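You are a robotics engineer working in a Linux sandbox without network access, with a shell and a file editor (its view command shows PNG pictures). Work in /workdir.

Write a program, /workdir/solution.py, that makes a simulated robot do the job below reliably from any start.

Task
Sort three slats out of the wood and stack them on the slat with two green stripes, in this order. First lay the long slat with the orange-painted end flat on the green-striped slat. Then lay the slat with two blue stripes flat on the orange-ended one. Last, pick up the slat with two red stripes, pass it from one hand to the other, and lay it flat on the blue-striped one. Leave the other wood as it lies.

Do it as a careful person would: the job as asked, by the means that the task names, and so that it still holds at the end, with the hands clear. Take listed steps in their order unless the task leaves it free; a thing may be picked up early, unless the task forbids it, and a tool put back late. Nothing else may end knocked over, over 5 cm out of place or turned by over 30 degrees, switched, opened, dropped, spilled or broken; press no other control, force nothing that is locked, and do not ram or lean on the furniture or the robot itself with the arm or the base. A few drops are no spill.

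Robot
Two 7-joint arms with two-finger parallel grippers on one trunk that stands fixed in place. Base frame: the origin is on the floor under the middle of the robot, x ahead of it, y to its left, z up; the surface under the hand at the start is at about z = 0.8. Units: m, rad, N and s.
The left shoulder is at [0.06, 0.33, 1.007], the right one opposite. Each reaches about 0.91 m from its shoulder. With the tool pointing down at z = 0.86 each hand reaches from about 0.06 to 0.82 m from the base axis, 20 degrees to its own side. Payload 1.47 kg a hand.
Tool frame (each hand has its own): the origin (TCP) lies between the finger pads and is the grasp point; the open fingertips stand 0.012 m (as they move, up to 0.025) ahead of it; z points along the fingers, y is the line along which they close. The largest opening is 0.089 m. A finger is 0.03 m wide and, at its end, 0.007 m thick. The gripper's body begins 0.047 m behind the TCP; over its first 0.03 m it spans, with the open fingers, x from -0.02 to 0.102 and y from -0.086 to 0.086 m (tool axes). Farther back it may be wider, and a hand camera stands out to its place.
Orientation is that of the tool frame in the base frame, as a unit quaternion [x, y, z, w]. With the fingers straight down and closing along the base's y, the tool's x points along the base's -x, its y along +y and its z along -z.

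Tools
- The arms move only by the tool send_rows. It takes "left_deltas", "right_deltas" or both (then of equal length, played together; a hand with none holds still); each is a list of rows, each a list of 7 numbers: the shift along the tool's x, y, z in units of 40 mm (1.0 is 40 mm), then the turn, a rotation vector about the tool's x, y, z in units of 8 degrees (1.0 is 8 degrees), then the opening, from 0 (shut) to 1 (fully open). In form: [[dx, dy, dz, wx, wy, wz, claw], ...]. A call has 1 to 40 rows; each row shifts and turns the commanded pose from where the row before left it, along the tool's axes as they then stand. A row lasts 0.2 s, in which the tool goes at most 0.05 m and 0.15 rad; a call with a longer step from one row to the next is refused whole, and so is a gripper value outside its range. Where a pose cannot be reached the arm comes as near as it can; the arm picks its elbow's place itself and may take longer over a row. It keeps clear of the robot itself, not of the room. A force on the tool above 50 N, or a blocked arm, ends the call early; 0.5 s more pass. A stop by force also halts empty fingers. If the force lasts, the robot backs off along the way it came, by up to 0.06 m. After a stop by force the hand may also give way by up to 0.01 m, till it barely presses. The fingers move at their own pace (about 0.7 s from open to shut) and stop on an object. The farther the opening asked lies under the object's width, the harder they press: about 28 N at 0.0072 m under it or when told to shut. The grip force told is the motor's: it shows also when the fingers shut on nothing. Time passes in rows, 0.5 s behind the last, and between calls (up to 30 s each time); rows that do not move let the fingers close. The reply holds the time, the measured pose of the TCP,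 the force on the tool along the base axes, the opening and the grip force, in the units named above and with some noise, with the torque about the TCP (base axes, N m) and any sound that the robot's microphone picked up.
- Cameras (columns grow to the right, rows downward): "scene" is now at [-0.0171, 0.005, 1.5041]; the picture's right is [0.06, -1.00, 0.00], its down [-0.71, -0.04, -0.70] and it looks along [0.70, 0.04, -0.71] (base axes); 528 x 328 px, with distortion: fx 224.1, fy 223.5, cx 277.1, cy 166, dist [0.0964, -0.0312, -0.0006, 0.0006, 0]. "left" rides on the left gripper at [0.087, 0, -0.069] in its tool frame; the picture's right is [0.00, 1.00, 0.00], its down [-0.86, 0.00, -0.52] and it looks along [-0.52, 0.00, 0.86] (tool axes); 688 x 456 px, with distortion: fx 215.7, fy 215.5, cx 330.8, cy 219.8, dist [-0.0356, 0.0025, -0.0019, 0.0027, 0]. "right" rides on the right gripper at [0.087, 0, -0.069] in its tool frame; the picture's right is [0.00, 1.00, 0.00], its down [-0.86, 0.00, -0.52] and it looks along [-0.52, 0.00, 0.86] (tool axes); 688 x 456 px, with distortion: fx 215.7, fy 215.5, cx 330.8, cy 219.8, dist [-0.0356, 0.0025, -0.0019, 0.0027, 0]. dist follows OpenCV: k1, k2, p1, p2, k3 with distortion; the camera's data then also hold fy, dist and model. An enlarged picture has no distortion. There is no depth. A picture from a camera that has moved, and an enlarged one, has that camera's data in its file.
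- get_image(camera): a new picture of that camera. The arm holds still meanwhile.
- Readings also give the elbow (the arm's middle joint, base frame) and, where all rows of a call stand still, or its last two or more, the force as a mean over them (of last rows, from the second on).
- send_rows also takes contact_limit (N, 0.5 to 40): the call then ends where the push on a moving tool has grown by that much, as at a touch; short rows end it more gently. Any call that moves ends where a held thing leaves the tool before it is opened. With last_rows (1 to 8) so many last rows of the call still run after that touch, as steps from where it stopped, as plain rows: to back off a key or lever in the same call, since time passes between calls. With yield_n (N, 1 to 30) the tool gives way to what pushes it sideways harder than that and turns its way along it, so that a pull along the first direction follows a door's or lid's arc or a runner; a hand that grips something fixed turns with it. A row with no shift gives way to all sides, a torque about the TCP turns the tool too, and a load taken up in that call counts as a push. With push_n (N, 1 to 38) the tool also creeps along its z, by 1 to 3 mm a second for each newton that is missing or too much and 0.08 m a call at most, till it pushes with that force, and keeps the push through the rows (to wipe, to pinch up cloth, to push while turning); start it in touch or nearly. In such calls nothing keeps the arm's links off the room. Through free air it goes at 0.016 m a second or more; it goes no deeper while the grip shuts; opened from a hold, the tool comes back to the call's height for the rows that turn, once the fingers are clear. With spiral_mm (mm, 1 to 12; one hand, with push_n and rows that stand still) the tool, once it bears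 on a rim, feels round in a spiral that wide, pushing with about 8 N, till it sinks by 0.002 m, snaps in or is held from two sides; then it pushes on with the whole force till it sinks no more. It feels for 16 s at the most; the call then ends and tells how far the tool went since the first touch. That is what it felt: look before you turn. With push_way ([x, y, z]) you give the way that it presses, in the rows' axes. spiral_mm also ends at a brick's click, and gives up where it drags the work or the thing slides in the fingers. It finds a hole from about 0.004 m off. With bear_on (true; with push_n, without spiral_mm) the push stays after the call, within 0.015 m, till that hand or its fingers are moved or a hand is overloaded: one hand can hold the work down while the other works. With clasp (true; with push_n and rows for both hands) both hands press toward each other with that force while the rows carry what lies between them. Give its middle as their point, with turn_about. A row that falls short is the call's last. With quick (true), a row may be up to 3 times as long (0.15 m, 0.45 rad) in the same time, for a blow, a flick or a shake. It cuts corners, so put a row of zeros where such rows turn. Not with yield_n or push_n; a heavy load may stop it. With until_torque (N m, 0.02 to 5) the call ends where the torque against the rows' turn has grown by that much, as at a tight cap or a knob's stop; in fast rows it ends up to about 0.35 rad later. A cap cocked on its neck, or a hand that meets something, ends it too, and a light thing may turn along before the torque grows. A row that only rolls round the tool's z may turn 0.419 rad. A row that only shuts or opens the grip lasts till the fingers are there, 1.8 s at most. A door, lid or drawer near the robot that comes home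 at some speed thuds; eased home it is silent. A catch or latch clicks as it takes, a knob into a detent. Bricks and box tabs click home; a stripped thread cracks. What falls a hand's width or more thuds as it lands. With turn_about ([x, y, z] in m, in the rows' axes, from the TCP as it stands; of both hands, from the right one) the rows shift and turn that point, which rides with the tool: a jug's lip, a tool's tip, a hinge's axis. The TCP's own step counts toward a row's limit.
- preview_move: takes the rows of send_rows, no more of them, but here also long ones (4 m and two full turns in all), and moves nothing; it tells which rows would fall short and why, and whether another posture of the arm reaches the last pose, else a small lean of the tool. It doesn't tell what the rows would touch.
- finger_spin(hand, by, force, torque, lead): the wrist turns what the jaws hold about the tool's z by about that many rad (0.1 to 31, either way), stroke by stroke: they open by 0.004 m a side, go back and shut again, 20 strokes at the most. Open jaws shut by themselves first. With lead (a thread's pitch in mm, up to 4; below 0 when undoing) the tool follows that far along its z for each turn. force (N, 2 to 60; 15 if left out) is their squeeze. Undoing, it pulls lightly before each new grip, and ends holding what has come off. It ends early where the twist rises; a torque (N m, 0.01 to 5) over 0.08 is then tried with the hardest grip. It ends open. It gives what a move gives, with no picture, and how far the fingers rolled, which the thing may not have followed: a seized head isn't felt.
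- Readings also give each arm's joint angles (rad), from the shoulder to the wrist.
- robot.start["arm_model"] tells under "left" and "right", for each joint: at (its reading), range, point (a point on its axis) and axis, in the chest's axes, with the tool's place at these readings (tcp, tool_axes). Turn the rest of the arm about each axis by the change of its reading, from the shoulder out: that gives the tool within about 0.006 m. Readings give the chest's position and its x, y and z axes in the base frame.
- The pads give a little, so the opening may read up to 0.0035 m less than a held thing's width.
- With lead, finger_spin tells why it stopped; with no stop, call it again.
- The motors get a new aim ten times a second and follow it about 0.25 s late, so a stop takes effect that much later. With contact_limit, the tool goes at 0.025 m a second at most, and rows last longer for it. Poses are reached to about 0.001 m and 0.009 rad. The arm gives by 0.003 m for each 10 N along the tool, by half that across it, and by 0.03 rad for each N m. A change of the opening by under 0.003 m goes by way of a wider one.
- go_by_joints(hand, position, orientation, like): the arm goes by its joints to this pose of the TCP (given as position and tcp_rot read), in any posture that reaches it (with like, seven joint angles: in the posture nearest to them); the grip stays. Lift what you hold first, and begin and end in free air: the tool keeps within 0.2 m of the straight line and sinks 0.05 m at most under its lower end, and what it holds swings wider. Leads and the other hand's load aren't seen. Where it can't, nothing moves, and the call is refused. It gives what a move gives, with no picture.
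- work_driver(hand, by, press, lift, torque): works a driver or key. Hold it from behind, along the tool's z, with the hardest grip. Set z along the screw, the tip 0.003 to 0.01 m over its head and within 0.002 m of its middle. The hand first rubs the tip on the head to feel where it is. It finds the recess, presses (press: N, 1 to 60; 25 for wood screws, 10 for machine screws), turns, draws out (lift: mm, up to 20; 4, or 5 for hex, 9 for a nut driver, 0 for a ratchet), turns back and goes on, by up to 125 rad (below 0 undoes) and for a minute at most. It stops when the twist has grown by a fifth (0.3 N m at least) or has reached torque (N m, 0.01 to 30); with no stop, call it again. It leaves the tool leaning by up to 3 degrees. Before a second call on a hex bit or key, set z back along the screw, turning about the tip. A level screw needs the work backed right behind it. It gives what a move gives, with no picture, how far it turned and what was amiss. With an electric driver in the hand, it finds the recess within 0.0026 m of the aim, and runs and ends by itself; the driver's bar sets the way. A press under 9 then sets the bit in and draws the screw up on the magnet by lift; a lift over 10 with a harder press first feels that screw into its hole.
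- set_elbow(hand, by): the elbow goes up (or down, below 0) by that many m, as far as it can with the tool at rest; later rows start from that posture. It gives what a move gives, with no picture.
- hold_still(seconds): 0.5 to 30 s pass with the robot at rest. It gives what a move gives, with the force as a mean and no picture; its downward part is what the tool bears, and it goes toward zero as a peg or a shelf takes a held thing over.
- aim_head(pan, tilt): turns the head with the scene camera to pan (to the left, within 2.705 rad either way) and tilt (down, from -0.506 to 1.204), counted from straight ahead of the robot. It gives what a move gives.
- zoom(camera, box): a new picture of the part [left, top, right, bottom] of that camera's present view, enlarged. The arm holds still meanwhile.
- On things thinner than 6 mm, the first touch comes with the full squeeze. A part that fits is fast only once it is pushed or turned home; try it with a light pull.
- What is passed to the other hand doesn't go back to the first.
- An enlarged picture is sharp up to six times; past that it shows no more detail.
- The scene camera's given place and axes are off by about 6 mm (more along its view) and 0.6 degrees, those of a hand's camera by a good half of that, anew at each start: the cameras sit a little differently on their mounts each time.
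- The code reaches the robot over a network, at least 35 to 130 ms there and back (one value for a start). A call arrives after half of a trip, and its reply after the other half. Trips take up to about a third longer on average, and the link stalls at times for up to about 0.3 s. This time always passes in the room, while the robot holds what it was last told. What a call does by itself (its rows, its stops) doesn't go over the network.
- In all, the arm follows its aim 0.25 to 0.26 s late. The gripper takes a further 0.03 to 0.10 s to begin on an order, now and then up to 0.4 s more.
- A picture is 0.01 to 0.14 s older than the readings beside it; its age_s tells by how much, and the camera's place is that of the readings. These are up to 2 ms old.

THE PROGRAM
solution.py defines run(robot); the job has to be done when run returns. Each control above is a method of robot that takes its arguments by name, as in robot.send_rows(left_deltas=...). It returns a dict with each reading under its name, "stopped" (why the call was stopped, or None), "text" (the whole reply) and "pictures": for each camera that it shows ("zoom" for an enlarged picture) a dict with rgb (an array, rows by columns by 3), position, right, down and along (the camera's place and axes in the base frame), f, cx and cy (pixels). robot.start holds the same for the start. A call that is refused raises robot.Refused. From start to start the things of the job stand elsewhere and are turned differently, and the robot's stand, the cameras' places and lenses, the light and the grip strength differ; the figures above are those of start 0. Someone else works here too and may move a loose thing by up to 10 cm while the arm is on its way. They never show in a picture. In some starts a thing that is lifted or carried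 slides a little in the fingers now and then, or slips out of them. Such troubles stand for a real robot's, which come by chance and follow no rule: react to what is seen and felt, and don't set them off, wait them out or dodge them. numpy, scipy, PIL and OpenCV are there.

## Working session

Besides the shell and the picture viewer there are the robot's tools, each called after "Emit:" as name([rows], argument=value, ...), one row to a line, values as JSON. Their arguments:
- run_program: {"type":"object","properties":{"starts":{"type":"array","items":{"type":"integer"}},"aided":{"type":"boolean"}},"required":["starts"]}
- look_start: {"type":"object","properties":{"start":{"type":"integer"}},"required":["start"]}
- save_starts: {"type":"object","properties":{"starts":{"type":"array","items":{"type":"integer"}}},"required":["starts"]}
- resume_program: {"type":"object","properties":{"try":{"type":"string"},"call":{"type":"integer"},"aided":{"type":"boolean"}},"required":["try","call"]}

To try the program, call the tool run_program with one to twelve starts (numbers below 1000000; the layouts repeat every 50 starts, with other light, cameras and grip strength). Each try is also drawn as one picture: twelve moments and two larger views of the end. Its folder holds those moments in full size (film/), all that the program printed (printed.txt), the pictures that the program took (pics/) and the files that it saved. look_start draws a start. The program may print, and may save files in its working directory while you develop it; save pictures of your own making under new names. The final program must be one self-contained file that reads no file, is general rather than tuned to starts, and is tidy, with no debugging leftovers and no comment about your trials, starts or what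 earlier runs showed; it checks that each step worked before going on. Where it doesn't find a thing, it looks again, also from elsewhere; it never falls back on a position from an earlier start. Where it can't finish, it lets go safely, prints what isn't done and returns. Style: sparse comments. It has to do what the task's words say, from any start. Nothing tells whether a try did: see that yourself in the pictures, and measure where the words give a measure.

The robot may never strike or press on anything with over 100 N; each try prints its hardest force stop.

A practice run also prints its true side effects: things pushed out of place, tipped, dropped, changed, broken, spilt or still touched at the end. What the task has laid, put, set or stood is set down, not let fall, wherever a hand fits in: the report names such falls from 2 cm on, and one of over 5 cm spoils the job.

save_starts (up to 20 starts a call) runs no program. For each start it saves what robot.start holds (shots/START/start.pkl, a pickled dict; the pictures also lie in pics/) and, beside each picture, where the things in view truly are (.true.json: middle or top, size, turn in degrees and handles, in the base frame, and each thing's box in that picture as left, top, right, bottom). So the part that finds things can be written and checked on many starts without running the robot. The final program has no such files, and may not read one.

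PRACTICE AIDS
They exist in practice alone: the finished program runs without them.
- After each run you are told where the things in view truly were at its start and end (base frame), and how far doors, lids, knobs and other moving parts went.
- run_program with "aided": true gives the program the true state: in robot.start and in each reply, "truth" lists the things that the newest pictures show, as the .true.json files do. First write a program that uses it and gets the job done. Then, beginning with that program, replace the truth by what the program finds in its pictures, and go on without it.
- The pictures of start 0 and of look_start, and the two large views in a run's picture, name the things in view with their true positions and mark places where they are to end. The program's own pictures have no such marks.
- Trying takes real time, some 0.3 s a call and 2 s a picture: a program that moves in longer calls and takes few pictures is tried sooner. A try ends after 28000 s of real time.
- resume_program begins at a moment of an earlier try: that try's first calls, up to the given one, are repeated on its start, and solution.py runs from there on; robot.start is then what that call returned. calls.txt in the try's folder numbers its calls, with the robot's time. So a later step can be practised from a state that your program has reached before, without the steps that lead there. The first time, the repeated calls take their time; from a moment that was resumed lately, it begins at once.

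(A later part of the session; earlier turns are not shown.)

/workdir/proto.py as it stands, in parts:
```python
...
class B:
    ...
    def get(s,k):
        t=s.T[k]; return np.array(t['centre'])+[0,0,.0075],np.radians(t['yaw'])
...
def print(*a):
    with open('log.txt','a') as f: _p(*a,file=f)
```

Emit:
run_program(starts=[0,1,4,6,11,17,19,21], aided=true)

```text
start 0: the program ran to its end; ended at 184 s after 130 calls; force stops 0; side effects: none; picture: runs/005_start0/film.png
truly, at the start (base frame, m): orange-ended slat middle [0.707, 0.443, 0.853], turned 25.0 degrees; green-marked slat middle [0.404, -0.101, 0.807], turned 79.0 degrees; blue-marked slat middle [0.714, -0.332, 0.807], turned -67.0 degrees; red-marked slat middle [0.772, -0.291, 0.807], turned -67.0 degrees; wooden slat middle [0.518, 0.613, 0.808], turned -7.0 degrees; wooden slat middle [0.574, 0.671, 0.808], turned -6.0 degrees; wooden slat middle [0.562, 0.548, 0.808], turned -7.0 degrees; white-ended offcut middle [0.604, 0.563, 0.823], turned -98.0 degrees; wooden offcut middle [0.523, 0.388, 0.807], turned 16.0 degrees; wooden slat middle [0.566, 0.406, 0.822], turned 17.0 degrees; wooden offcut middle [0.694, -0.02, 0.807], turned 23.0 degrees; blue-ended offcut middle [0.678, 0.025, 0.807], turned 22.0 degrees; wooden slat middle [0.592, 0.16, 0.816], turned -112.0 degrees
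truly, at the end (base frame, m): orange-ended slat middle [0.404, -0.101, 0.822], turned 79.0 degrees; green-marked slat middle [0.404, -0.101, 0.807], turned 79.0 degrees; blue-marked slat middle [0.406, -0.101, 0.837], turned -101.0 degrees; red-marked slat middle [0.488, -0.052, 0.821], turned -99.0 degrees; wooden slat middle [0.518, 0.613, 0.808], turned -7.0 degrees; wooden slat middle [0.562, 0.548, 0.808], turned -7.0 degrees; wooden slat middle [0.574, 0.671, 0.808], turned -6.0 degrees; white-ended offcut middle [0.604, 0.563, 0.823], turned -98.0 degrees; wooden slat middle [0.566, 0.406, 0.822], turned 17.0 degrees; wood crumb middle [0.634, -0.539, 0.802], turned -68.0 degrees; wood crumb middle [0.653, -0.594, 0.802], turned 63.0 degrees

start 1: the program ran to its end; ended at 192 s after 130 calls; force stops 0; side effects: none; picture: runs/005_start1/film.png
truly, at the start (base frame, m): orange-ended slat middle [0.707, 0.393, 0.853], turned 25.0 degrees; green-marked slat middle [0.417, -0.121, 0.807], turned -91.0 degrees; blue-marked slat middle [0.714, -0.382, 0.807], turned -67.0 degrees; red-marked slat middle [0.772, -0.341, 0.807], turned -67.0 degrees; wooden slat middle [0.518, 0.563, 0.808], turned -7.0 degrees; blue-ended offcut middle [0.678, -0.025, 0.807], turned 22.0 degrees; wooden offcut middle [0.694, -0.07, 0.807], turned 23.0 degrees; wooden slat middle [0.574, 0.621, 0.808], turned -6.0 degrees; wooden slat middle [0.592, 0.11, 0.816], turned -112.0 degrees; wooden slat middle [0.562, 0.498, 0.808], turned -7.0 degrees; wooden slat middle [0.747, -0.092, 0.822], turned -69.0 degrees; white-ended offcut middle [0.604, 0.513, 0.823], turned -98.0 degrees; green-ended offcut middle [0.572, 0.202, 0.835], turned -96.0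 degrees; wooden offcut middle [0.523, 0.338, 0.807], turned 16.0 degrees; wooden slat middle [0.566, 0.356, 0.822], turned 17.0 degrees; wooden slat middle [0.582, 0.905, 0.829], turned -172.0 degrees
truly, at the end (base frame, m): orange-ended slat middle [0.417, -0.121, 0.822], turned 89.0 degrees; green-marked slat middle [0.417, -0.121, 0.807], turned -91.0 degrees; blue-marked slat middle [0.417, -0.121, 0.837], turned -91.0 degrees; red-marked slat middle [0.418, -0.122, 0.852], turned -91.0 degrees; wooden slat middle [0.518, 0.563, 0.808], turned -7.0 degrees; wooden slat middle [0.574, 0.621, 0.808], turned -6.0 degrees; wooden slat middle [0.562, 0.498, 0.808], turned -7.0 degrees; white-ended offcut middle [0.604, 0.513, 0.823], turned -98.0 degrees; wood crumb middle [0.634, -0.588, 0.802], turned -68.0 degrees; wooden slat middle [0.566, 0.356, 0.822], turned 17.0 degrees

start 4: the program ran to its end; ended at 194 s after 130 calls; force stops 0; side effects: none; picture: runs/005_start4/film.png
truly, at the start (base frame, m): orange-ended slat middle [0.657, 0.393, 0.853], turned 25.0 degrees; green-marked slat middle [0.331, -0.127, 0.807], turned -72.0 degrees; blue-marked slat middle [0.664, -0.382, 0.807], turned -67.0 degrees; red-marked slat middle [0.722, -0.341, 0.807], turned -67.0 degrees; wooden slat middle [0.468, 0.563, 0.808], turned -7.0 degrees; wooden slat middle [0.524, 0.621, 0.808], turned -6.0 degrees; wooden slat middle [0.512, 0.498, 0.808], turned -7.0 degrees; white-ended offcut middle [0.554, 0.513, 0.823], turned -98.0 degrees; wooden slat middle [0.542, 0.11, 0.816], turned -112.0 degrees; blue-ended offcut middle [0.628, -0.025, 0.807], turned 22.0 degrees; wooden offcut middle [0.644, -0.07, 0.807], turned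 23.0 degrees; wooden slat middle [0.532, 0.905, 0.829], turned -172.0 degrees; wooden slat middle [0.516, 0.356, 0.822], turned 17.0 degrees; wooden offcut middle [0.473, 0.338, 0.807], turned 16.0 degrees; green-ended offcut middle [0.522, 0.201, 0.835], turned -96.0 degrees; wooden slat middle [0.494, 0.948, 0.829], turned -172.0 degrees
truly, at the end (base frame, m): orange-ended slat middle [0.332, -0.126, 0.822], turned 108.0 degrees; green-marked slat middle [0.331, -0.127, 0.807], turned -72.0 degrees; blue-marked slat middle [0.333, -0.128, 0.837], turned -72.0 degrees; red-marked slat middle [0.334, -0.129, 0.852], turned -72.0 degrees; wooden slat middle [0.468, 0.563, 0.808], turned -7.0 degrees; wooden slat middle [0.524, 0.621, 0.808], turned -6.0 degrees; wooden slat middle [0.512, 0.498, 0.808], turned -7.0 degrees; white-ended offcut middle [0.554, 0.513, 0.823], turned -98.0 degrees; wood crumb middle [0.584, -0.589, 0.802], turned -68.0 degrees; wooden slat middle [0.516, 0.356, 0.822], turned 17.0 degrees; wood crumb middle [0.603, -0.644, 0.802], turned 63.0 degrees; wood crumb middle [0.622, -0.61, 0.802], turned -65.0 degrees; wood crumb middle [0.646, -0.589, 0.802], turned -40.0 degrees

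start 6: the program ran to its end; ended at 189 s after 130 calls; force stops 0; side effects: none; picture: runs/005_start6/film.png
truly, at the start (base frame, m): orange-ended slat middle [0.707, 0.343, 0.853], turned 25.0 degrees; green-marked slat middle [0.423, -0.116, 0.807], turned -85.0 degrees; blue-marked slat middle [0.714, -0.432, 0.807], turned -67.0 degrees; red-marked slat middle [0.772, -0.391, 0.807], turned -67.0 degrees; wooden slat middle [0.518, 0.513, 0.808], turned -7.0 degrees; wooden slat middle [0.574, 0.571, 0.808], turned -6.0 degrees; wooden slat middle [0.592, 0.06, 0.816], turned -112.0 degrees; wooden slat middle [0.562, 0.448, 0.808], turned -7.0 degrees; white-ended offcut middle [0.604, 0.463, 0.823], turned -98.0 degrees; green-ended offcut middle [0.572, 0.151, 0.835], turned -96.0 degrees; blue-ended offcut middle [0.678, -0.075, 0.807], turned 22.0 degrees; wooden offcut middle [0.694, -0.12, 0.807], turned 23.0 degrees; wooden slat middle [0.582, 0.855, 0.829], turned -172.0 degrees; wooden slat middle [0.544, 0.898, 0.829], turned -172.0 degrees; wooden slat middle [0.586, 0.872, 0.83], turned -172.0 degrees
truly, at the end (base frame, m): orange-ended slat middle [0.423, -0.117, 0.822], turned 95.0 degrees; green-marked slat middle [0.423, -0.116, 0.807], turned -85.0 degrees; blue-marked slat middle [0.423, -0.114, 0.837], turned -85.0 degrees; red-marked slat middle [0.423, -0.117, 0.852], turned -85.0 degrees; wooden slat middle [0.518, 0.513, 0.808], turned -7.0 degrees; wooden slat middle [0.574, 0.571, 0.808], turned -6.0 degrees; wooden slat middle [0.562, 0.448, 0.808], turned -7.0 degrees; white-ended offcut middle [0.604, 0.463, 0.823], turned -98.0 degrees; wood crumb middle [0.634, -0.639, 0.802], turned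 -68.0 degrees

start 11: the program ran to its end; ended at 213 s after 136 calls; force stops 0; side effects: none; picture: runs/005_start11/film.png
truly, at the start (base frame, m): orange-ended slat middle [0.657, 0.393, 0.853], turned 25.0 degrees; green-marked slat middle [0.3, -0.153, 0.807], turned -79.0 degrees; blue-marked slat middle [0.664, -0.382, 0.807], turned -67.0 degrees; red-marked slat middle [0.722, -0.341, 0.807], turned -67.0 degrees; green-ended offcut middle [0.522, 0.201, 0.835], turned -96.0 degrees; wooden slat middle [0.512, 0.262, 0.807], turned 26.0 degrees; wooden slat middle [0.516, 0.356, 0.822], turned 17.0 degrees; wooden slat middle [0.542, 0.11, 0.816], turned -112.0 degrees; wooden slat middle [0.639, 0.354, 0.839], turned 21.0 degrees; wooden offcut middle [0.644, -0.07, 0.807], turned 23.0 degrees; wooden slat middle [0.512, 0.498, 0.808], turned -7.0 degrees; blue-ended offcut middle [0.628, -0.025, 0.807], turned 22.0 degrees; white-ended offcut middle [0.554, 0.513, 0.823], turned -98.0 degrees; wooden slat middle [0.697, -0.092, 0.822], turned -69.0 degrees; wooden slat middle [0.715, 0.394, 0.807], turned -10.0 degrees; wooden slat middle [0.468, 0.563, 0.808], turned -7.0 degrees
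truly, at the end (base frame, m): orange-ended slat middle [0.656, 0.392, 0.853], turned 25.0 degrees; green-marked slat middle [0.294, -0.156, 0.807], turned -77.0 degrees; blue-marked slat middle [0.652, 0.07, 0.837], turned 102.0 degrees; red-marked slat middle [0.654, 0.067, 0.852], turned -78.0 degrees; wooden slat middle [0.468, 0.563, 0.808], turned -7.0 degrees; wooden slat middle [0.524, 0.621, 0.808], turned -6.0 degrees; wooden slat middle [0.512, 0.498, 0.808], turned -7.0 degrees; white-ended offcut middle [0.554, 0.513, 0.823], turned -98.0 degrees; wood crumb middle [0.584, -0.589, 0.802], turned -68.0 degrees; wood crumb middle [0.603, -0.644, 0.802], turned 63.0 degrees; wooden slat middle [0.516, 0.356, 0.822], turned 17.0 degrees; wood crumb middle [0.622, -0.61, 0.802], turned -65.0 degrees; wood crumb middle [0.646, -0.589, 0.802], turned -40.0 degrees

start 17: the program ran to its end; ended at 193 s after 131 calls; force stops 0; side effects: none; picture: runs/005_start17/film.png
truly, at the start (base frame, m): orange-ended slat middle [0.757, 0.393, 0.853], turned 25.0 degrees; green-marked slat middle [0.473, -0.138, 0.807], turned 87.0 degrees; blue-marked slat middle [0.764, -0.382, 0.807], turned -67.0 degrees; red-marked slat middle [0.822, -0.341, 0.807], turned -67.0 degrees; wooden offcut middle [0.573, 0.338, 0.807], turned 16.0 degrees; wooden slat middle [0.616, 0.356, 0.822], turned 17.0 degrees; wooden slat middle [0.612, 0.262, 0.807], turned 26.0 degrees; green-ended offcut middle [0.622, 0.201, 0.835], turned -96.0 degrees; wooden slat middle [0.612, 0.498, 0.808], turned -7.0 degrees; wooden slat middle [0.739, 0.354, 0.839], turned 21.0 degrees; white-ended offcut middle [0.654, 0.513, 0.823], turned -98.0 degrees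; wooden slat middle [0.642, 0.11, 0.816], turned -112.0 degrees; wooden slat middle [0.568, 0.563, 0.808], turned -7.0 degrees; wooden slat middle [0.624, 0.621, 0.808], turned -6.0 degrees; wooden slat middle [0.815, 0.394, 0.807], turned -10.0 degrees; wooden offcut middle [0.851, 0.294, 0.807], turned 13.0 degrees
truly, at the end (base frame, m): orange-ended slat middle [0.472, -0.139, 0.822], turned 87.0 degrees; green-marked slat middle [0.473, -0.138, 0.807], turned 87.0 degrees; blue-marked slat middle [0.47, -0.139, 0.837], turned -93.0 degrees; red-marked slat middle [0.471, -0.144, 0.852], turned -93.0 degrees; wooden slat middle [0.568, 0.563, 0.808], turned -7.0 degrees; wooden slat middle [0.624, 0.621, 0.808], turned -6.0 degrees; wooden slat middle [0.612, 0.498, 0.808], turned -7.0 degrees; white-ended offcut middle [0.654, 0.513, 0.823], turned -98.0 degrees

start 19: the program ran to its end; ended at 200 s after 131 calls; force stops 0; side effects: none; picture: runs/005_start19/film.png
truly, at the start (base frame, m): orange-ended slat middle [0.657, 0.343, 0.853], turned 25.0 degrees; green-marked slat middle [0.288, -0.17, 0.807], turned 93.0 degrees; blue-marked slat middle [0.664, -0.432, 0.807], turned -67.0 degrees; red-marked slat middle [0.722, -0.391, 0.807], turned -67.0 degrees; green-ended offcut middle [0.522, 0.152, 0.835], turned -96.0 degrees; wooden slat middle [0.512, 0.213, 0.807], turned 26.0 degrees; wooden slat middle [0.542, 0.06, 0.816], turned -112.0 degrees; wooden slat middle [0.516, 0.306, 0.822], turned 17.0 degrees; wooden slat middle [0.639, 0.304, 0.839], turned 21.0 degrees; wooden slat middle [0.512, 0.448, 0.808], turned -7.0 degrees; blue-ended offcut middle [0.628, -0.075, 0.807], turned 22.0 degrees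; white-ended offcut middle [0.554, 0.463, 0.823], turned -98.0 degrees; wooden offcut middle [0.751, 0.244, 0.807], turned 13.0 degrees; wooden slat middle [0.715, 0.344, 0.807], turned -10.0 degrees; wooden slat middle [0.764, 0.022, 0.834], turned -67.0 degrees; wooden offcut middle [0.644, -0.12, 0.807], turned 23.0 degrees
truly, at the end (base frame, m): orange-ended slat middle [0.288, -0.169, 0.822], turned 93.0 degrees; green-marked slat middle [0.288, -0.17, 0.807], turned 93.0 degrees; red-marked slat middle [0.288, -0.169, 0.852], turned -87.0 degrees; wooden slat middle [0.468, 0.513, 0.808], turned -7.0 degrees; wooden slat middle [0.524, 0.571, 0.808], turned -6.0 degrees; wooden slat middle [0.512, 0.448, 0.808], turned -7.0 degrees; white-ended offcut middle [0.554, 0.463, 0.823], turned -98.0 degrees; wooden slat middle [0.532, 0.855, 0.829], turned -172.0 degrees; wooden slat middle [0.494, 0.898, 0.829], turned -172.0 degrees; wooden slat middle [0.536, 0.872, 0.83], turned -172.0 degrees; wood crumb middle [0.646, -0.639, 0.802], turned -40.0 degrees; wooden slat middle [0.516, 0.306, 0.822], turned 17.0 degrees

start 21: the program ran to its end; ended at 183 s after 130 calls; force stops 0; side effects: none; picture: runs/005_start21/film.png
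truly, at the start (base frame, m): orange-ended slat middle [0.657, 0.343, 0.853], turned 25.0 degrees; green-marked slat middle [0.293, -0.231, 0.807], turned -80.0 degrees; blue-marked slat middle [0.664, -0.432, 0.807], turned -67.0 degrees; red-marked slat middle [0.722, -0.391, 0.807], turned -67.0 degrees; wooden slat middle [0.468, 0.513, 0.808], turned -7.0 degrees; blue-ended offcut middle [0.628, -0.075, 0.807], turned 22.0 degrees; wooden offcut middle [0.644, -0.12, 0.807], turned 23.0 degrees; wooden slat middle [0.524, 0.571, 0.808], turned -6.0 degrees; wooden slat middle [0.542, 0.06, 0.816], turned -112.0 degrees; wooden slat middle [0.697, -0.142, 0.822], turned -69.0 degrees; wooden slat middle [0.512, 0.448, 0.808], turned -7.0 degrees; white-ended offcut middle [0.554, 0.463, 0.823], turned -98.0 degrees; green-ended offcut middle [0.522, 0.151, 0.835], turned -96.0 degrees; wooden slat middle [0.532, 0.855, 0.829], turned -172.0 degrees; wooden slat middle [0.536, 0.872, 0.83], turned -172.0 degrees; wooden slat middle [0.494, 0.898, 0.829], turned -172.0 degrees
truly, at the end (base frame, m): orange-ended slat middle [0.294, -0.231, 0.822], turned 100.0 degrees; green-marked slat middle [0.293, -0.231, 0.807], turned -80.0 degrees; red-marked slat middle [0.295, -0.23, 0.852], turned -80.0 degrees; wooden slat middle [0.468, 0.513, 0.808], turned -7.0 degrees; wooden slat middle [0.524, 0.571, 0.808], turned -6.0 degrees; wooden slat middle [0.512, 0.448, 0.808], turned -7.0 degrees; white-ended offcut middle [0.554, 0.463, 0.823], turned -98.0 degrees; wood crumb middle [0.584, -0.639, 0.802], turned -68.0 degrees; wooden slat middle [0.532, 0.855, 0.829], turned -172.0 degrees; wooden slat middle [0.494, 0.898, 0.829], turned -172.0 degrees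; wooden slat middle [0.536, 0.872, 0.83], turned -172.0 degrees; wood crumb middle [0.646, -0.639, 0.802], turned -40.0 degrees; wooden slat middle [0.516, 0.306, 0.822], turned 17.0 degrees
```

```bash
cd /workdir; f(){ grep -E '^(\[|grip|press|    T|TOUCH)' $1 | sed 's/stopped in row/STOP/; s/: the force on the tool changed.*tool got//; s/ q \[.*//; s/ M \[[^]]*\]//' | cut -c1-250; }; f runs/005_start0/log.txt | tail -26; echo; f runs/005_start11/log.txt | head -42
```

```text
    T red [0.728, -0.312, 0.882] -66.0 7 [0.852, 0.912]
[ 0.5  -0.1   0.94] right 151.6 [0.4994, -0.1, 0.9402] None F [0.3, 0.4, -2.5] op 0.0726 27.9
    T red [0.499, -0.041, 0.918] -90.0 7 [0.887, 0.949]
    T red [0.499, -0.041, 0.918] -89.0 7 [0.887, 0.949]
[0.5  0.12 1.04] left 154.9 [0.4983, 0.1209, 1.0397] None F [0.7, 0.1, -1.3] op 0.089 0.1
    T red [0.5, -0.041, 0.918] -90.0 7 [0.887, 0.949]
[0.5   0.02  0.985] left 156.9 [0.4998, 0.0217, 0.9864] None F [-0.1, 0.1, -0.8] op 0.089 0.0
    T red [0.499, -0.041, 0.918] -90.0 7 [0.886, 0.949]
[0.5  0.02 0.94] left 159.5 [0.5011, 0.0187, 0.9404] None F [0.0, 0.0, 0.9] op 0.089 0.0
grip left 161.7 [0.5014, 0.0183, 0.9403] None F [0.8, 0.6, 1.7] op 0.0 22.0
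    T red [0.499, -0.041, 0.915] -90.0 9 [0.879, 0.952]
grip right 162.7 [0.5001, -0.0996, 0.9422] STOP 1 (left hand): the held thing left the tool; the commanded pose is now the measured one F [0.7, 0.2, 0.2] op 0.0888 0.1
    T orange [0.404, -0.101, 0.822] 79.0 0 [0.815, 0.83]
    T blue [0.406, -0.101, 0.837] -101.0 0 [0.83, 0.845]
    T red [0.488, -0.052, 0.821] -99.0 4 [0.8, 0.842]
[ 0.5  -0.14  1.02] right 163.8 [0.4993, -0.1397, 1.0199] None F [1.1, 0.2, -0.8] op 0.0888 0.1
[ 0.4993 -0.1397  1.06  ] right 164.8 [0.4993, -0.1391, 1.0584] None F [0.0, 0.5, -0.2] op 0.0888 0.1
[ 0.3  -0.6   1.08] right 168.0 [0.2991, -0.6002, 1.0792] None F [-0.5, 0.6, 0.8] op 0.0888 0.0
[ 0.4174 -0.0421  0.9385] left 169.5 [0.4164, -0.0418, 0.9369] None F [-0.3, -0.8, 0.1] op 0.0 16.7
[ 0.4174 -0.0421  0.8771] left 170.8 [0.4193, -0.0418, 0.8798] None F [0.0, -0.4, -0.6] op 0.0 17.7
[ 0.4174 -0.0421  0.8571] left 172.9 [0.4185, -0.0431, 0.8693] STOP 8 (left hand) F [0.0, 0.4, 0.4] op 0.0 17.8
grip left 174.2 [0.4189, -0.0432, 0.8689] None F [0.8, 0.3, -0.5] op 0.0888 0.1
[ 0.4174 -0.0421  0.9851] left 175.5 [0.4159, -0.0413, 0.9848] None F [-0.3, 0.3, 0.8] op 0.0888 0.2
[ 0.4584 -0.0473  0.9985] left 178.6 [0.4594, -0.047, 0.9971] None F [-0.1, -1.3, 0.2] op 0.0888 0.0
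[ 0.4594 -0.047   1.06  ] left 179.8 [0.4584, -0.0483, 1.0605] None F [0.5, 0.7, -0.2] op 0.0888 0.0
[0.3  0.6  1.08] left 184.4 [0.3006, 0.601, 1.0811] None F [0.1, -0.2, -0.8] op 0.0888 0.0

    T orange [0.657, 0.393, 0.853] 25.0 2 [0.845, 0.862]
    T green [0.3, -0.153, 0.807] -79.0 0 [0.8, 0.815]
    T blue [0.664, -0.382, 0.807] -67.0 0 [0.8, 0.815]
    T red [0.722, -0.341, 0.807] -67.0 0 [0.8, 0.815]
[ 0.4317 -0.1673  1.06  ] right 0.9 [0.4316, -0.1668, 1.0592] None F [0.2, -0.4, 0.1] op 0.0887 0.1
[ 0.3  -0.6   1.08] right 10.7 [0.2998, -0.6009, 1.0815] None F [0.2, 0.6, 0.3] op 0.0887 0.0
[0.4457 0.2605 1.06  ] left 11.5 [0.4453, 0.2607, 1.0598] None F [0.9, -0.2, 1.7] op 0.0889 0.2
[0.3  0.6  1.08] left 21.5 [0.3008, 0.6009, 1.0815] None F [-0.1, 0.6, 0.4] op 0.0889 0.0
[ 0.2706 -0.1587  0.9845] right 28.1 [0.273, -0.1577, 0.9849] None F [1.0, 0.4, -0.1] op 0.0887 0.1
[ 0.273  -0.1577  1.06  ] right 29.2 [0.2736, -0.1578, 1.0599] None F [-0.2, 0.3, 0.2] op 0.0887 0.0
[ 0.3  -0.6   1.08] right 34.0 [0.2987, -0.6016, 1.0819] None F [-0.4, 0.0, -0.6] op 0.0887 0.2
[0.6443 0.4202 1.0305] left 40.2 [0.6451, 0.4202, 1.0304] None F [-0.3, 0.8, 0.0] op 0.0889 0.2
[0.657  0.393  0.9805] left 43.6 [0.6566, 0.3917, 0.9805] None F [-0.6, 0.4, 0.6] op 0.0889 0.1
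[0.657  0.393  0.9105] left 44.9 [0.6579, 0.3945, 0.9109] None F [-0.1, 0.5, -1.2] op 0.0889 0.1
grip left 46.4 [0.658, 0.3944, 0.9113] None F [-0.5, 0.4, -0.2] op 0.0 23.0
[0.657  0.393  0.8928] left 47.3 [0.6568, 0.3926, 0.8929] None F [-0.7, 0.4, 0.0] op 0.0 22.8
[0.657  0.393  0.8768] left 49.2 [0.6564, 0.3926, 0.885] STOP 6 (left hand) F [1.2, -0.1, 0.1] op 0.0 22.8
TOUCH 0.8607413601349979 0.8604999999999999 [1.2, -0.1, 0.1]
[0.657  0.393  0.9005] left 50.0 [0.6563, 0.3925, 0.9007] None F [0.1, -0.1, 0.4] op 0.0 22.9
grip left 51.4 [0.6574, 0.3926, 0.9009] None F [-0.4, -0.4, -0.9] op 0.089 0.1
[0.657  0.393  0.8703] left 53.5 [0.6566, 0.3942, 0.8699] None F [0.2, -0.3, 0.6] op 0.089 0.0
grip left 55.2 [0.6566, 0.394, 0.8703] None F [-1.9, -0.4, 1.2] op 0.0555 27.7
    T orange [0.657, 0.394, 0.853] 25.0 1 [0.845, 0.862]
[0.657  0.393  0.9505] left 57.3 [0.6569, 0.3934, 0.9509] STOP 6 (left hand): the held thing left the tool; the commanded pose is now the measured one F [-0.5, 0.2, -0.8] op 0.0 22.6
    T orange [0.656, 0.392, 0.853] 25.0 2 [0.845, 0.862]
[ 0.3    -0.153   0.9509] left 64.2 [0.298, -0.154, 0.9491] None F [-0.2, -0.2, -0.7] op 0.0 22.2
[ 0.3    -0.153   0.8513] left 66.0 [0.3024, -0.1525, 0.8519] None F [1.0, 0.2, 0.9] op 0.0 22.2
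[ 0.3    -0.153   0.8313] left 68.5 [0.3007, -0.153, 0.8393] STOP 10 (left hand) F [0.5, -0.3, 0.6] op 0.0 23.0
    T green [0.3, -0.154, 0.807] -79.0 0 [0.8, 0.815]
grip left 69.9 [0.3005, -0.1531, 0.8391] None F [-0.7, -0.4, -0.9] op 0.0883 0.0
    T green [0.294, -0.156, 0.807] -77.0 0 [0.8, 0.815]
[ 0.3    -0.153   0.9593] left 71.3 [0.2996, -0.1525, 0.9582] None F [-0.3, 0.6, -0.3] op 0.0883 0.1
[0.6433 0.4192 1.0305] left 76.8 [0.6449, 0.4205, 1.0299] None F [0.0, 0.1, 0.4] op 0.0883 0.0
[0.6449 0.4205 1.06  ] left 77.8 [0.6444, 0.4199, 1.0595] None F [0.4, -0.1, -0.2] op 0.0883 0.2
[0.3  0.6  1.08] left 84.0 [0.3003, 0.5994, 1.0803] None F [0.5, -0.1, 0.7] op 0.0883 0.1
[ 0.6364 -0.3937  0.9845] right 89.1 [0.6366, -0.3939, 0.9835] None F [0.2, 0.0, -0.3] op 0.0887 0.0
[ 0.664  -0.382   0.8665] right 90.6 [0.6636, -0.3833, 0.867] None F [0.5, 0.6, 0.5] op 0.0887 0.1
[ 0.664  -0.382   0.8385] right 91.7 [0.6636, -0.3814, 0.839] None F [-0.2, -0.2, -0.6] op 0.0887 0.2
[ 0.664  -0.382   0.8185] right 94.0 [0.6648, -0.3817, 0.8272] STOP 9 (right hand) F [0.3, 0.8, 0.3] op 0.0887 0.1
press right 95.4 [0.6658, -0.3817, 0.8272] None F [-4.1, 0.0, 9.0] op 0.0894 0.0
    T blue [0.665, -0.382, 0.807] -67.0 0 [0.8, 0.815]
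[ 0.6336 -0.3954  0.8272] right 97.0 [0.6363, -0.3938, 0.8273] None F [2.4, 1.6, 7.6] op 0.0894 0.2
```

```bash
cd /workdir; f(){ grep -E '^(\[|grip|press|    T|TOUCH)' $1 | sed 's/stopped in row/STOP/; s/: the force on the tool changed.*tool got//; s/ q \[.*//' | cut -c1-250; }; f runs/005_start0/log.txt | tail -32 | head -7; for s in 0 1 4 6 11 17 19 21; do echo == $s; grep -A3 -E '^grip .*op 0.0[5-7]' runs/005_start$s/log.txt | grep '    T' | tr '\n' ' ' | sed 's/    T//g'; echo;  grep -c . runs/005_start$s/log.txt; grep -iE 'thud|sound|short|could not|block' runs/005_start$s/log.txt | cut -c1-200; done
python3 - <<'E'
import pickle,glob,numpy as np
T={}
for f in glob.glob('runs/005_start0/*.pkl')+glob.glob('runs/005_start17/0[1-8]*.pkl'):
    o=np.array([0,0,0]) if 'start0' in f else np.array([-.05,.05,0])
    for t in pickle.load(open(f,'rb'))['truth']:
        if 'marked' in t['name'] and 'white' not in t['name'] or 'orange' in t['name']: continue
        c=np.array(t['centre'])+o
        T.setdefault((t['name'],t['yaw'],tuple(t['size'])),(c,t))
import matplotlib; matplotlib.use('Agg'); import matplotlib.pyplot as plt
plt.figure(figsize=(12,7))
def rect(c,s,a,**k):
    a=np.radians(a);u=np.array([np.cos(a),np.sin(a)]);v=np.array([-u[1],u[0]])
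    P=np.array([c[:2]+u*s[0]/2*i+v*s[1]/2*j for i,j in[(1,1),(1,-1),(-1,-1),(-1,1),(1,1)]]); plt.plot(-P[:,1],P[:,0],**k)
for c,t in T.values():
    rect(c,t['size'],t['yaw'],color=plt.cm.jet((t['foot_top_z'][1]-.8)/.08))
    if t['size'][0]>.05: plt.text(-c[1],c[0],'%d'%(1000*(t['foot_top_z'][1]-.8)),fontsize=8)
import json
for s in range(30):
    D={t['name']:t for c in['scene','right','left'] for t in json.load(open(f'shots/{s}/pics/000_{c}.true.json'))['things']}
    o=np.array([.707,.443,.853])-D['orange-ended slat']['centre']; g=D['green-marked slat']
    rect(np.array(g['centre'])+o,[.553,.055],g['yaw'],color='orange',lw=.4)
rect(np.array([.714,-.332]),[.35,.057],-67,color='k');rect(np.array([.772,-.291]),[.378,.073],-67,color='k');rect(np.array([.707,.443]),[.553,.055],25,color='k')
plt.axis('equal');plt.xlim(-.75,.75);plt.ylim(.2,1.05);plt.grid();plt.tight_layout();plt.savefig('m.png')
E
```

```text
[ 0.7514 -0.3648  0.8545] right 140.3 [0.7497, -0.366, 0.8539] None F [-0.1, 0.0, -0.6] M [0.0, 0.01, 0.02] op 0.0001 22.9
grip right 141.7 [0.7502, -0.3654, 0.8551] None F [-0.4, 0.5, -0.2] M [0.01, 0.02, 0.02] op 0.0888 0.0
[ 0.7514 -0.3648  0.8201] right 143.6 [0.7524, -0.3631, 0.8189] None F [0.1, 0.2, -0.4] M [0.0, -0.01, 0.02] op 0.0888 0.0
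grip right 145.1 [0.7523, -0.3636, 0.8193] None F [1.0, 0.0, -0.4] M [0.07, -0.07, -0.06] op 0.0726 27.3
    T red [0.728, -0.31, 0.808] -66.0 0 [0.8, 0.815]
[ 0.7514 -0.3648  0.9045] right 146.8 [0.7514, -0.366, 0.9035] None F [1.3, 0.0, -2.0] M [-0.09, -0.05, -0.04] op 0.0726 27.5
    T red [0.728, -0.312, 0.882] -66.0 7 [0.852, 0.912]
== 0
 orange [0.708, 0.442, 0.853] 25.0 2 [0.845, 0.862]  orange [0.706, 0.443, 0.932] 25.0 2 [0.922, 0.942]  blue [0.685, -0.344, 0.808] -66.0 0 [0.8, 0.815]  blue [0.686, -0.343, 0.887] -66.0 1 [0.878, 0.896]  red [0.728, -0.31, 0.808] -66.0 0 [0.8, 0.815]  red [0.728, -0.312, 0.882] -66.0 7 [0.852, 0.912] 
173
left hand would fall short: row 6, 7, 8, 9 (row 6: the arm would meet the other arm; short by 0.007 m and 0.0 rad; no clear posture reaches the last pose from here; it does with the tool turned by [-0
== 1
 orange [0.708, 0.392, 0.853] 25.0 2 [0.845, 0.862]  orange [0.708, 0.394, 0.933] 25.0 2 [0.924, 0.941]  blue [0.687, -0.394, 0.888] -66.0 0 [0.88, 0.895]  red [0.728, -0.359, 0.807] -66.0 0 [0.8, 0.815]  red [0.727, -0.359, 0.89] -66.0 0 [0.882, 0.899]  red [0.499, -0.04, 0.927] -90.0 1 [0.915, 0.939]  red [0.499, -0.04, 0.926] -90.0 1 [0.915, 0.937] 
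178
left hand would fall short: row 6, 7, 8, 9 (row 6: the arm would meet the other arm; short by 0.003 m and 0.0 rad; no clear posture reaches the last pose from here; it does with the tool turned by [-0
== 4
 orange [0.658, 0.393, 0.853] 25.0 2 [0.845, 0.862]  orange [0.657, 0.393, 0.934] 25.0 2 [0.924, 0.945]  blue [0.636, -0.395, 0.808] -66.0 0 [0.8, 0.815]  blue [0.637, -0.396, 0.887] -66.0 1 [0.877, 0.897]  red [0.68, -0.358, 0.891] -66.0 0 [0.882, 0.899]  red [0.501, -0.041, 0.926] -90.0 1 [0.916, 0.936]  red [0.5, -0.041, 0.924] -90.0 0 [0.916, 0.933] 
174
left hand would fall short: row 6, 7, 8, 9 (row 6: the arm would meet the other arm; short by 0.003 m and 0.0 rad; no clear posture reaches the last pose from here; it does with the tool turned by [-0
== 6
 orange [0.708, 0.344, 0.932] 25.0 1 [0.923, 0.942]  blue [0.685, -0.445, 0.807] -66.0 0 [0.8, 0.815]  blue [0.684, -0.447, 0.891] -67.0 0 [0.883, 0.898]  red [0.727, -0.411, 0.807] -65.0 0 [0.8, 0.815]  red [0.728, -0.412, 0.892] -65.0 0 [0.884, 0.901]  red [0.5, -0.042, 0.926] -90.0 1 [0.914, 0.939]  red [0.5, -0.042, 0.925] -90.0 1 [0.914, 0.937] 
171
left hand would fall short: row 7, 8, 9 (row 7: the arm would meet the other arm; short by 0.01 m and 0.0 rad; no clear posture reaches the last pose from here; it does with the tool turned by [-0.192
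== 11
 orange [0.657, 0.394, 0.853] 25.0 1 [0.845, 0.862]  orange [0.656, 0.392, 0.853] 25.0 2 [0.845, 0.862]  blue [0.635, -0.396, 0.889] -66.0 0 [0.88, 0.897]  blue [0.635, -0.396, 0.888] -66.0 0 [0.88, 0.897]  red [0.683, -0.36, 0.891] -65.0 0 [0.883, 0.9]  red [0.683, -0.361, 0.891] -65.0 0 [0.882, 0.899]  red [0.499, -0.043, 0.928] -90.0 0 [0.919, 0.937]  red [0.499, -0.042, 0.927] -90.0 0 [0.919, 0.935] 
173
left hand would fall short: row 6, 7, 8, 9 (row 6: the arm would meet the other arm; short by 0.003 m and 0.0 rad; no clear posture reaches the last pose from here; it does with the tool turned by [-0
== 17
 orange [0.756, 0.393, 0.921] 25.0 2 [0.912, 0.93]  blue [0.725, -0.4, 0.807] -66.0 0 [0.8, 0.815]  blue [0.728, -0.399, 0.889] -66.0 1 [0.88, 0.898]  red [0.733, -0.379, 0.807] -67.0 0 [0.8, 0.815]  red [0.728, -0.38, 0.89] -67.0 0 [0.882, 0.898]  red [0.501, -0.043, 0.925] -89.0 1 [0.915, 0.935]  red [0.497, -0.043, 0.923] -90.0 1 [0.913, 0.932] 
177
left hand would fall short: row 7, 8, 9 (row 7: the arm would meet the other arm; short by 0.008 m and 0.0 rad; no clear posture reaches the last pose from here; it does with the tool turned by [-0.19
== 19
 orange [0.657, 0.345, 0.853] 25.0 1 [0.845, 0.862]  orange [0.657, 0.343, 0.933] 25.0 1 [0.925, 0.942]  blue [0.636, -0.445, 0.808] -66.0 0 [0.8, 0.815]  blue [0.635, -0.444, 0.89] -67.0 0 [0.881, 0.898]  red [0.68, -0.41, 0.807] -67.0 0 [0.8, 0.815]  red [0.681, -0.408, 0.889] -67.0 0 [0.881, 0.898]  red [0.499, -0.041, 0.928] -90.0 0 [0.92, 0.936]  red [0.499, -0.041, 0.927] -90.0 0 [0.919, 0.935] 
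176
left hand would fall short: row 7, 8, 9 (row 7: the arm would meet the other arm; short by 0.01 m and 0.0 rad; no clear posture reaches the last pose from here; it does with the tool turned by [-0.192
== 21
 orange [0.657, 0.344, 0.853] 25.0 2 [0.845, 0.862]  orange [0.659, 0.344, 0.933] 25.0 1 [0.924, 0.941]  blue [0.636, -0.444, 0.807] -67.0 0 [0.8, 0.815]  blue [0.635, -0.444, 0.887] -67.0 0 [0.878, 0.895]  red [0.677, -0.41, 0.807] -67.0 0 [0.8, 0.815]  red [0.678, -0.411, 0.893] -67.0 0 [0.884, 0.901]  red [0.5, -0.039, 0.931] -90.0 0 [0.923, 0.939] 
176
left hand would fall short: row 6, 7, 8, 9 (row 6: the arm would meet the other arm; short by 0.007 m and 0.0 rad; no clear posture reaches the last pose from here; it does with the tool turned by [-0Traceback (most recent call last):
  File "<stdin>", line 9, in <module>
ModuleNotFoundError: No module named 'matplotlib'
```

```bash
cd /workdir; python3 - <<'E'
import pickle,glob,numpy as np,cv2,json
T={}
for f in glob.glob('runs/005_start0/*.pkl')+glob.glob('runs/005_start17/0[1-8]*.pkl'):
    o=np.array([0,0,0]) if 'start0' in f else np.array([-.05,.05,0])
    for t in pickle.load(open(f,'rb'))['truth']:
        if 'marked' in t['name'] and 'white' not in t['name'] or 'orange' in t['name']: continue
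        c=np.array(t['centre'])+o
        T.setdefault((t['name'],t['yaw'],tuple(t['size'])),(c,t))
im=np.full((850,1500,3),255,np.uint8)
px=lambda P:np.int32(np.c_[750-P[:,1]*1000,1050-P[:,0]*1000])
def rect(c,s,a,col,w=1):
    a=np.radians(a);u=np.array([np.cos(a),np.sin(a)]);v=np.array([-u[1],u[0]])
    P=np.array([c[:2]+u*s[0]/2*i+v*s[1]/2*j for i,j in[(1,1),(1,-1),(-1,-1),(-1,1)]]); cv2.polylines(im,[px(P)],True,col,w,16)
for s in range(30):
    D={t['name']:t for c in['scene','right','left'] for t in json.load(open(f'shots/{s}/pics/000_{c}.true.json'))['things']}
    o=np.array([.707,.443,.853])-D['orange-ended slat']['centre']; g=D['green-marked slat']
    rect(np.array(g['centre'])+o,[.553,.055],g['yaw'],(120,200,255))
for c,t in T.values():
    h=t['foot_top_z'][1]-.8
    col=(255,0,0) if h<.018 else (0,150,0) if h<.034 else (0,0,255)
    rect(c,t['size'],t['yaw'],col)
    if t['size'][0]>.05: cv2.putText(im,'%d'%(1000*h),tuple(px(c[None])[0].tolist()),0,.4,col)
for a in[([.714,-.332],[.35,.057],-67),([.772,-.291],[.378,.073],-67),([.707,.443],[.553,.055],25)]: rect(np.array(a[0]),a[1],a[2],(0,0,0),2)
for x in np.arange(.3,1.05,.1): cv2.putText(im,'%.1f'%x,(0,int(1050-x*1000)),0,.4,0)
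for y in np.arange(-.7,.75,.1): cv2.putText(im,'|%.1f'%y,(int(750-y*1000),845),0,.4,0)
cv2.imwrite('m.png',im)
E
```

```text
(no output)
```

View /workdir/m.png

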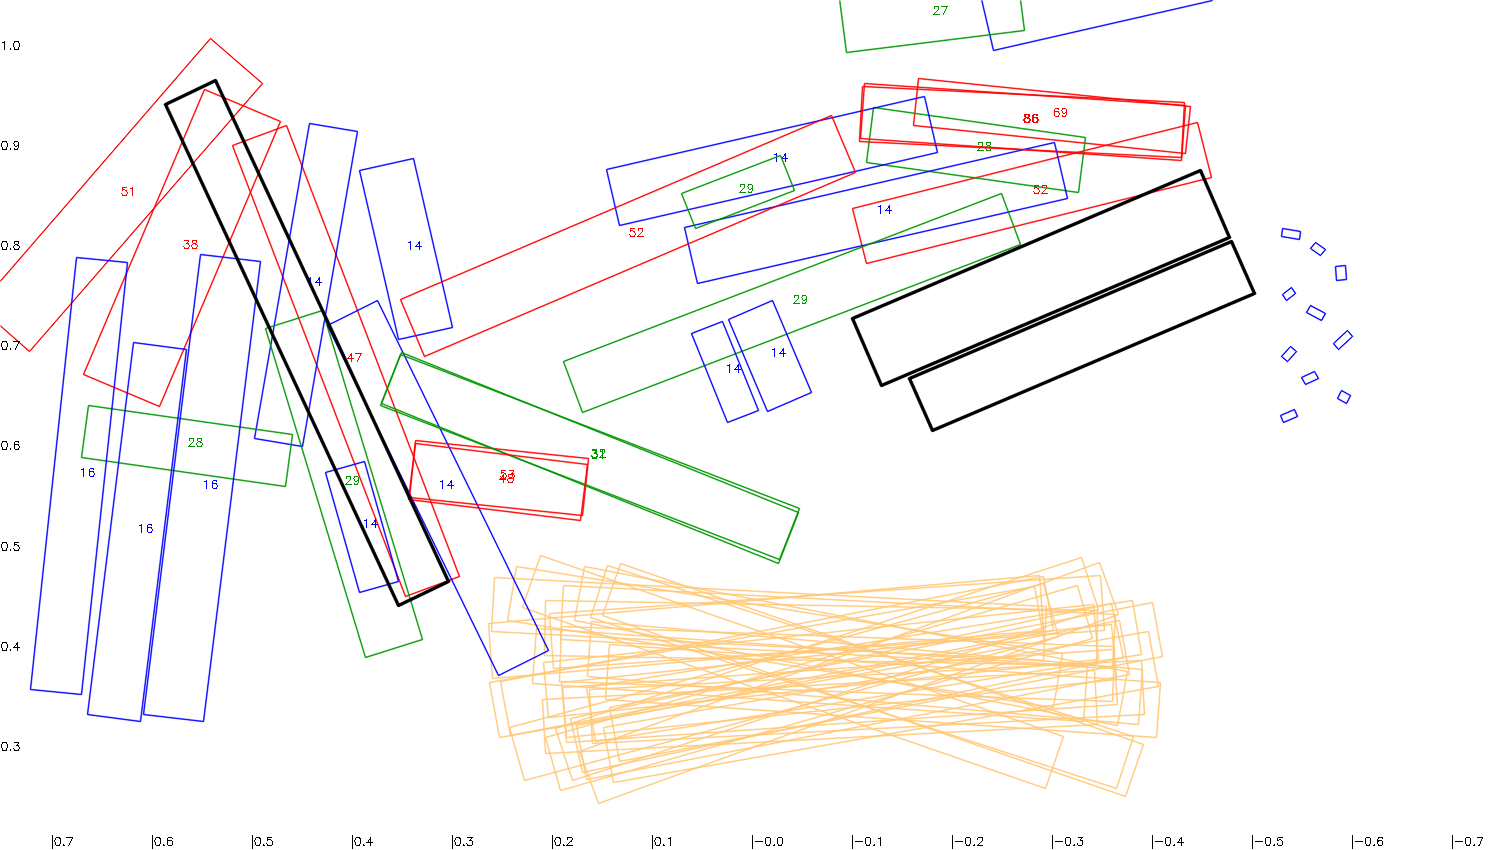

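```bash
cd /workdir; cat > data.py <<'E'
import pickle,glob,numpy as np,cv2
from scipy.spatial.transform import Rotation as Rot
def truth(d,k):
    for t in d['truth'] or []:
        if t['name'] in(k+'-marked slat',k+'-ended slat'): return t
def load(pat): 
    for f in sorted(glob.glob(pat)): yield f,pickle.load(open(f,'rb'))
E
python3 - <<'E'
from data import *
rows=[]
def rect(p,t,res=.001):
    c=np.array(t['centre'])+[0,0,.0075];a=np.radians(t['yaw']);u=np.array([np.cos(a),np.sin(a),0]);v=np.array([-u[1],u[0],0])
    U,V=np.meshgrid(np.arange(-.3,.3,res),np.arange(-.05,.05,res))
    P=c+U[...,None]*u+V[...,None]*v-p['position']
    X=np.stack([P@p['right'],P@p['down'],P@p['along']],-1)
    K=np.array([[p['f'],0,p['cx']],[0,p.get('fy',p['f']),p['cy']],[0,0,1]])
    q=cv2.projectPoints(X.reshape(-1,3),np.zeros(3),np.zeros(3),K,np.array(p.get('dist',np.zeros(5)),float))[0].reshape(U.shape+(2,)).astype(np.float32)
    return cv2.remap(p['rgb'],q,None,1)
cols=[]
for k,pats in dict(green=['04_z_front','05_look_green'],blue=['03_z_right','15_look_blue'],red=['03_z_right','27_look_red'],orange=['02_z_left','06_look_orange']).items():
    ims=[]
    for pat in pats:
        for f,d in list(load(f'runs/005_*/{pat}.pkl'))[:5]:
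            t=truth(d,k)
            if t is None: continue
            im=rect(d['pic'],t); ims.append(im)
            F=np.log(im.astype(float)+10); w=np.median(F[40:60,220:380].reshape(-1,3),0)
            D=F[38:62].mean(0)-w
            m={'green':D[:,1]-D[:,0],'blue':D[:,2]-D[:,1],'red':D[:,0]-D[:,1],'orange':D[:,0]-D[:,2]}[k].copy()
            if k!='orange': m[:142]=0;m[458:]=0
            else: m[60:540]=0
            i=m.argmax(); m2=m.copy(); m2[max(0,i-7):i+8]=0; j=m2.argmax()
            print(k,f[9:17],pat,'wood',np.exp(w).round()-10,'mark',np.exp(w+D[i]).round()-10,'d',D[i].round(2),i-300,j-300)
    cols.append(np.vstack((ims+[ims[0]*0]*10)[:10]))
cv2.imwrite('m.png',cv2.resize(np.hstack(cols),None,fx=.75,fy=.75,interpolation=cv2.INTER_AREA)[:,:,::-1])
E
```

```text
green start0/0 04_z_front wood [211. 202. 184.] mark [110. 150. 109.] d [-0.61 -0.28 -0.49] -140 -157
green start1/0 04_z_front wood [254. 237. 216.] mark [135. 175. 129.] d [-0.6  -0.29 -0.48] -138 -156
green start11/ 04_z_front wood [236. 207. 175.] mark [121. 153. 102.] d [-0.63 -0.29 -0.5 ] -131 -148
green start17/ 04_z_front wood [213. 188. 166.] mark [101. 133.  92.] d [-0.69 -0.33 -0.55] -118 -135
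green start19/ 04_z_front wood [254. 220. 186.] mark [142. 169. 116.] d [-0.55 -0.25 -0.44] -151 -133
green start0/0 05_look_green wood [240. 208. 181.] mark [124. 157. 109.] d [-0.63 -0.27 -0.48] -131 -148
green start1/0 05_look_green wood [215. 201. 192.] mark [101. 143. 107.] d [-0.71 -0.32 -0.55] -134 -152
green start11/ 05_look_green wood [229. 213. 197.] mark [110. 143. 104.] d [-0.69 -0.38 -0.59] -134 -152
green start17/ 05_look_green wood [219. 195. 173.] mark [109. 145. 101.] d [-0.65 -0.28 -0.5 ] -133 -151
green start19/ 05_look_green wood [243. 228. 206.] mark [143. 178. 128.] d [-0.5  -0.23 -0.45] -129 -146
blue start0/0 03_z_right wood [166. 151. 123.] mark [101. 110. 156.] d [-0.47 -0.3   0.22] 118 136
blue start1/0 03_z_right wood [216. 194. 161.] mark [136. 141. 205.] d [-0.44 -0.3   0.23] 107 125
blue start11/ 03_z_right wood [199. 173. 132.] mark [120. 121. 167.] d [-0.47 -0.33  0.22] 113 132
blue start17/ 03_z_right wood [177. 157. 125.] mark [101. 106. 152.] d [-0.52 -0.37  0.18] 101 119
blue start19/ 03_z_right wood [219. 184. 141.] mark [135. 131. 173.] d [-0.45 -0.32  0.19] 124 142
blue start0/1 15_look_blue wood [203. 175. 139.] mark [120. 124. 183.] d [-0.5  -0.33  0.26] 115 133
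blue start1/1 15_look_blue wood [192. 177. 155.] mark [114. 127. 207.] d [-0.49 -0.31  0.27] 120 138
blue start11/ 15_look_blue wood [196. 177. 146.] mark [129. 137. 202.] d [-0.39 -0.24  0.31] 111 129
blue start17/ 15_look_blue wood [173. 152. 122.] mark [104. 109. 165.] d [-0.47 -0.31  0.28] 115 134
blue start19/ 15_look_blue wood [208. 184. 148.] mark [132. 138. 201.] d [-0.43 -0.27  0.29] 112 130
red start0/0 03_z_right wood [172. 164. 141.] mark [150.  83.  73.] d [-0.13 -0.62 -0.6 ] 152 134
red start1/0 03_z_right wood [216. 199. 173.] mark [216. 122. 110.] d [-0.   -0.46 -0.42] 122 141
red start11/ 03_z_right wood [197. 175. 140.] mark [202. 105.  86.] d [ 0.03 -0.48 -0.45] 129 147
red start17/ 03_z_right wood [172. 156. 129.] mark [181.  95.  82.] d [ 0.05 -0.46 -0.41] 117 135
red start19/ 03_z_right wood [216. 185. 148.] mark [228. 116.  96.] d [ 0.05 -0.43 -0.4 ] 139 157
red start0/2 27_look_red wood [186. 164. 137.] mark [200. 101.  90.] d [ 0.07 -0.45 -0.38] 132 150
red start1/2 27_look_red wood [179. 169. 155.] mark [192. 103. 102.] d [ 0.06 -0.46 -0.39] 136 154
red start11/ 27_look_red wood [216. 201. 174.] mark [237. 135. 124.] d [ 0.09 -0.38 -0.32] 128 146
red start17/ 27_look_red wood [175. 158. 134.] mark [190.  96.  87.] d [ 0.08 -0.46 -0.39] 132 151
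red start19/ 27_look_red wood [199. 181. 152.] mark [213. 119. 107.] d [ 0.06 -0.39 -0.33] 128 146
orange start0/0 02_z_left wood [165. 144. 130.] mark [99. 43. 11.] d [-0.47 -1.07 -1.88] -297 243
orange start1/0 02_z_left wood [212. 176. 160.] mark [128.  55.  17.] d [-0.48 -1.06 -1.83] -281 -289
orange start11/ 02_z_left wood [197. 158. 134.] mark [119.  48.  12.] d [-0.47 -1.06 -1.87] -283 -291
orange start17/ 02_z_left wood [175. 141. 121.] mark [134.  55.  12.] d [-0.25 -0.84 -1.79] -273 -281
orange start19/ 02_z_left wood [218. 171. 145.] mark [146.  58.  14.] d [-0.38 -0.99 -1.87] -274 -282
orange start0/0 06_look_orange wood [202. 168. 151.] mark [67. 53. 45.] d [-1.01 -1.05 -1.07] 274 244
orange start1/0 06_look_orange wood [191. 161. 145.] mark [83. 66. 58.] d [-0.77 -0.81 -0.83] 280 -267
orange start11/ 06_look_orange wood [207. 162. 136.] mark [61. 43. 33.] d [-1.11 -1.18 -1.22] 273 284
orange start17/ 06_look_orange wood [169. 139. 120.] mark [65. 49. 41.] d [-0.87 -0.92 -0.93] 278 269
orange start19/ 06_look_orange wood [174. 139. 121.] mark [58. 42. 34.] d [-1.   -1.06 -1.09] 270 280
```

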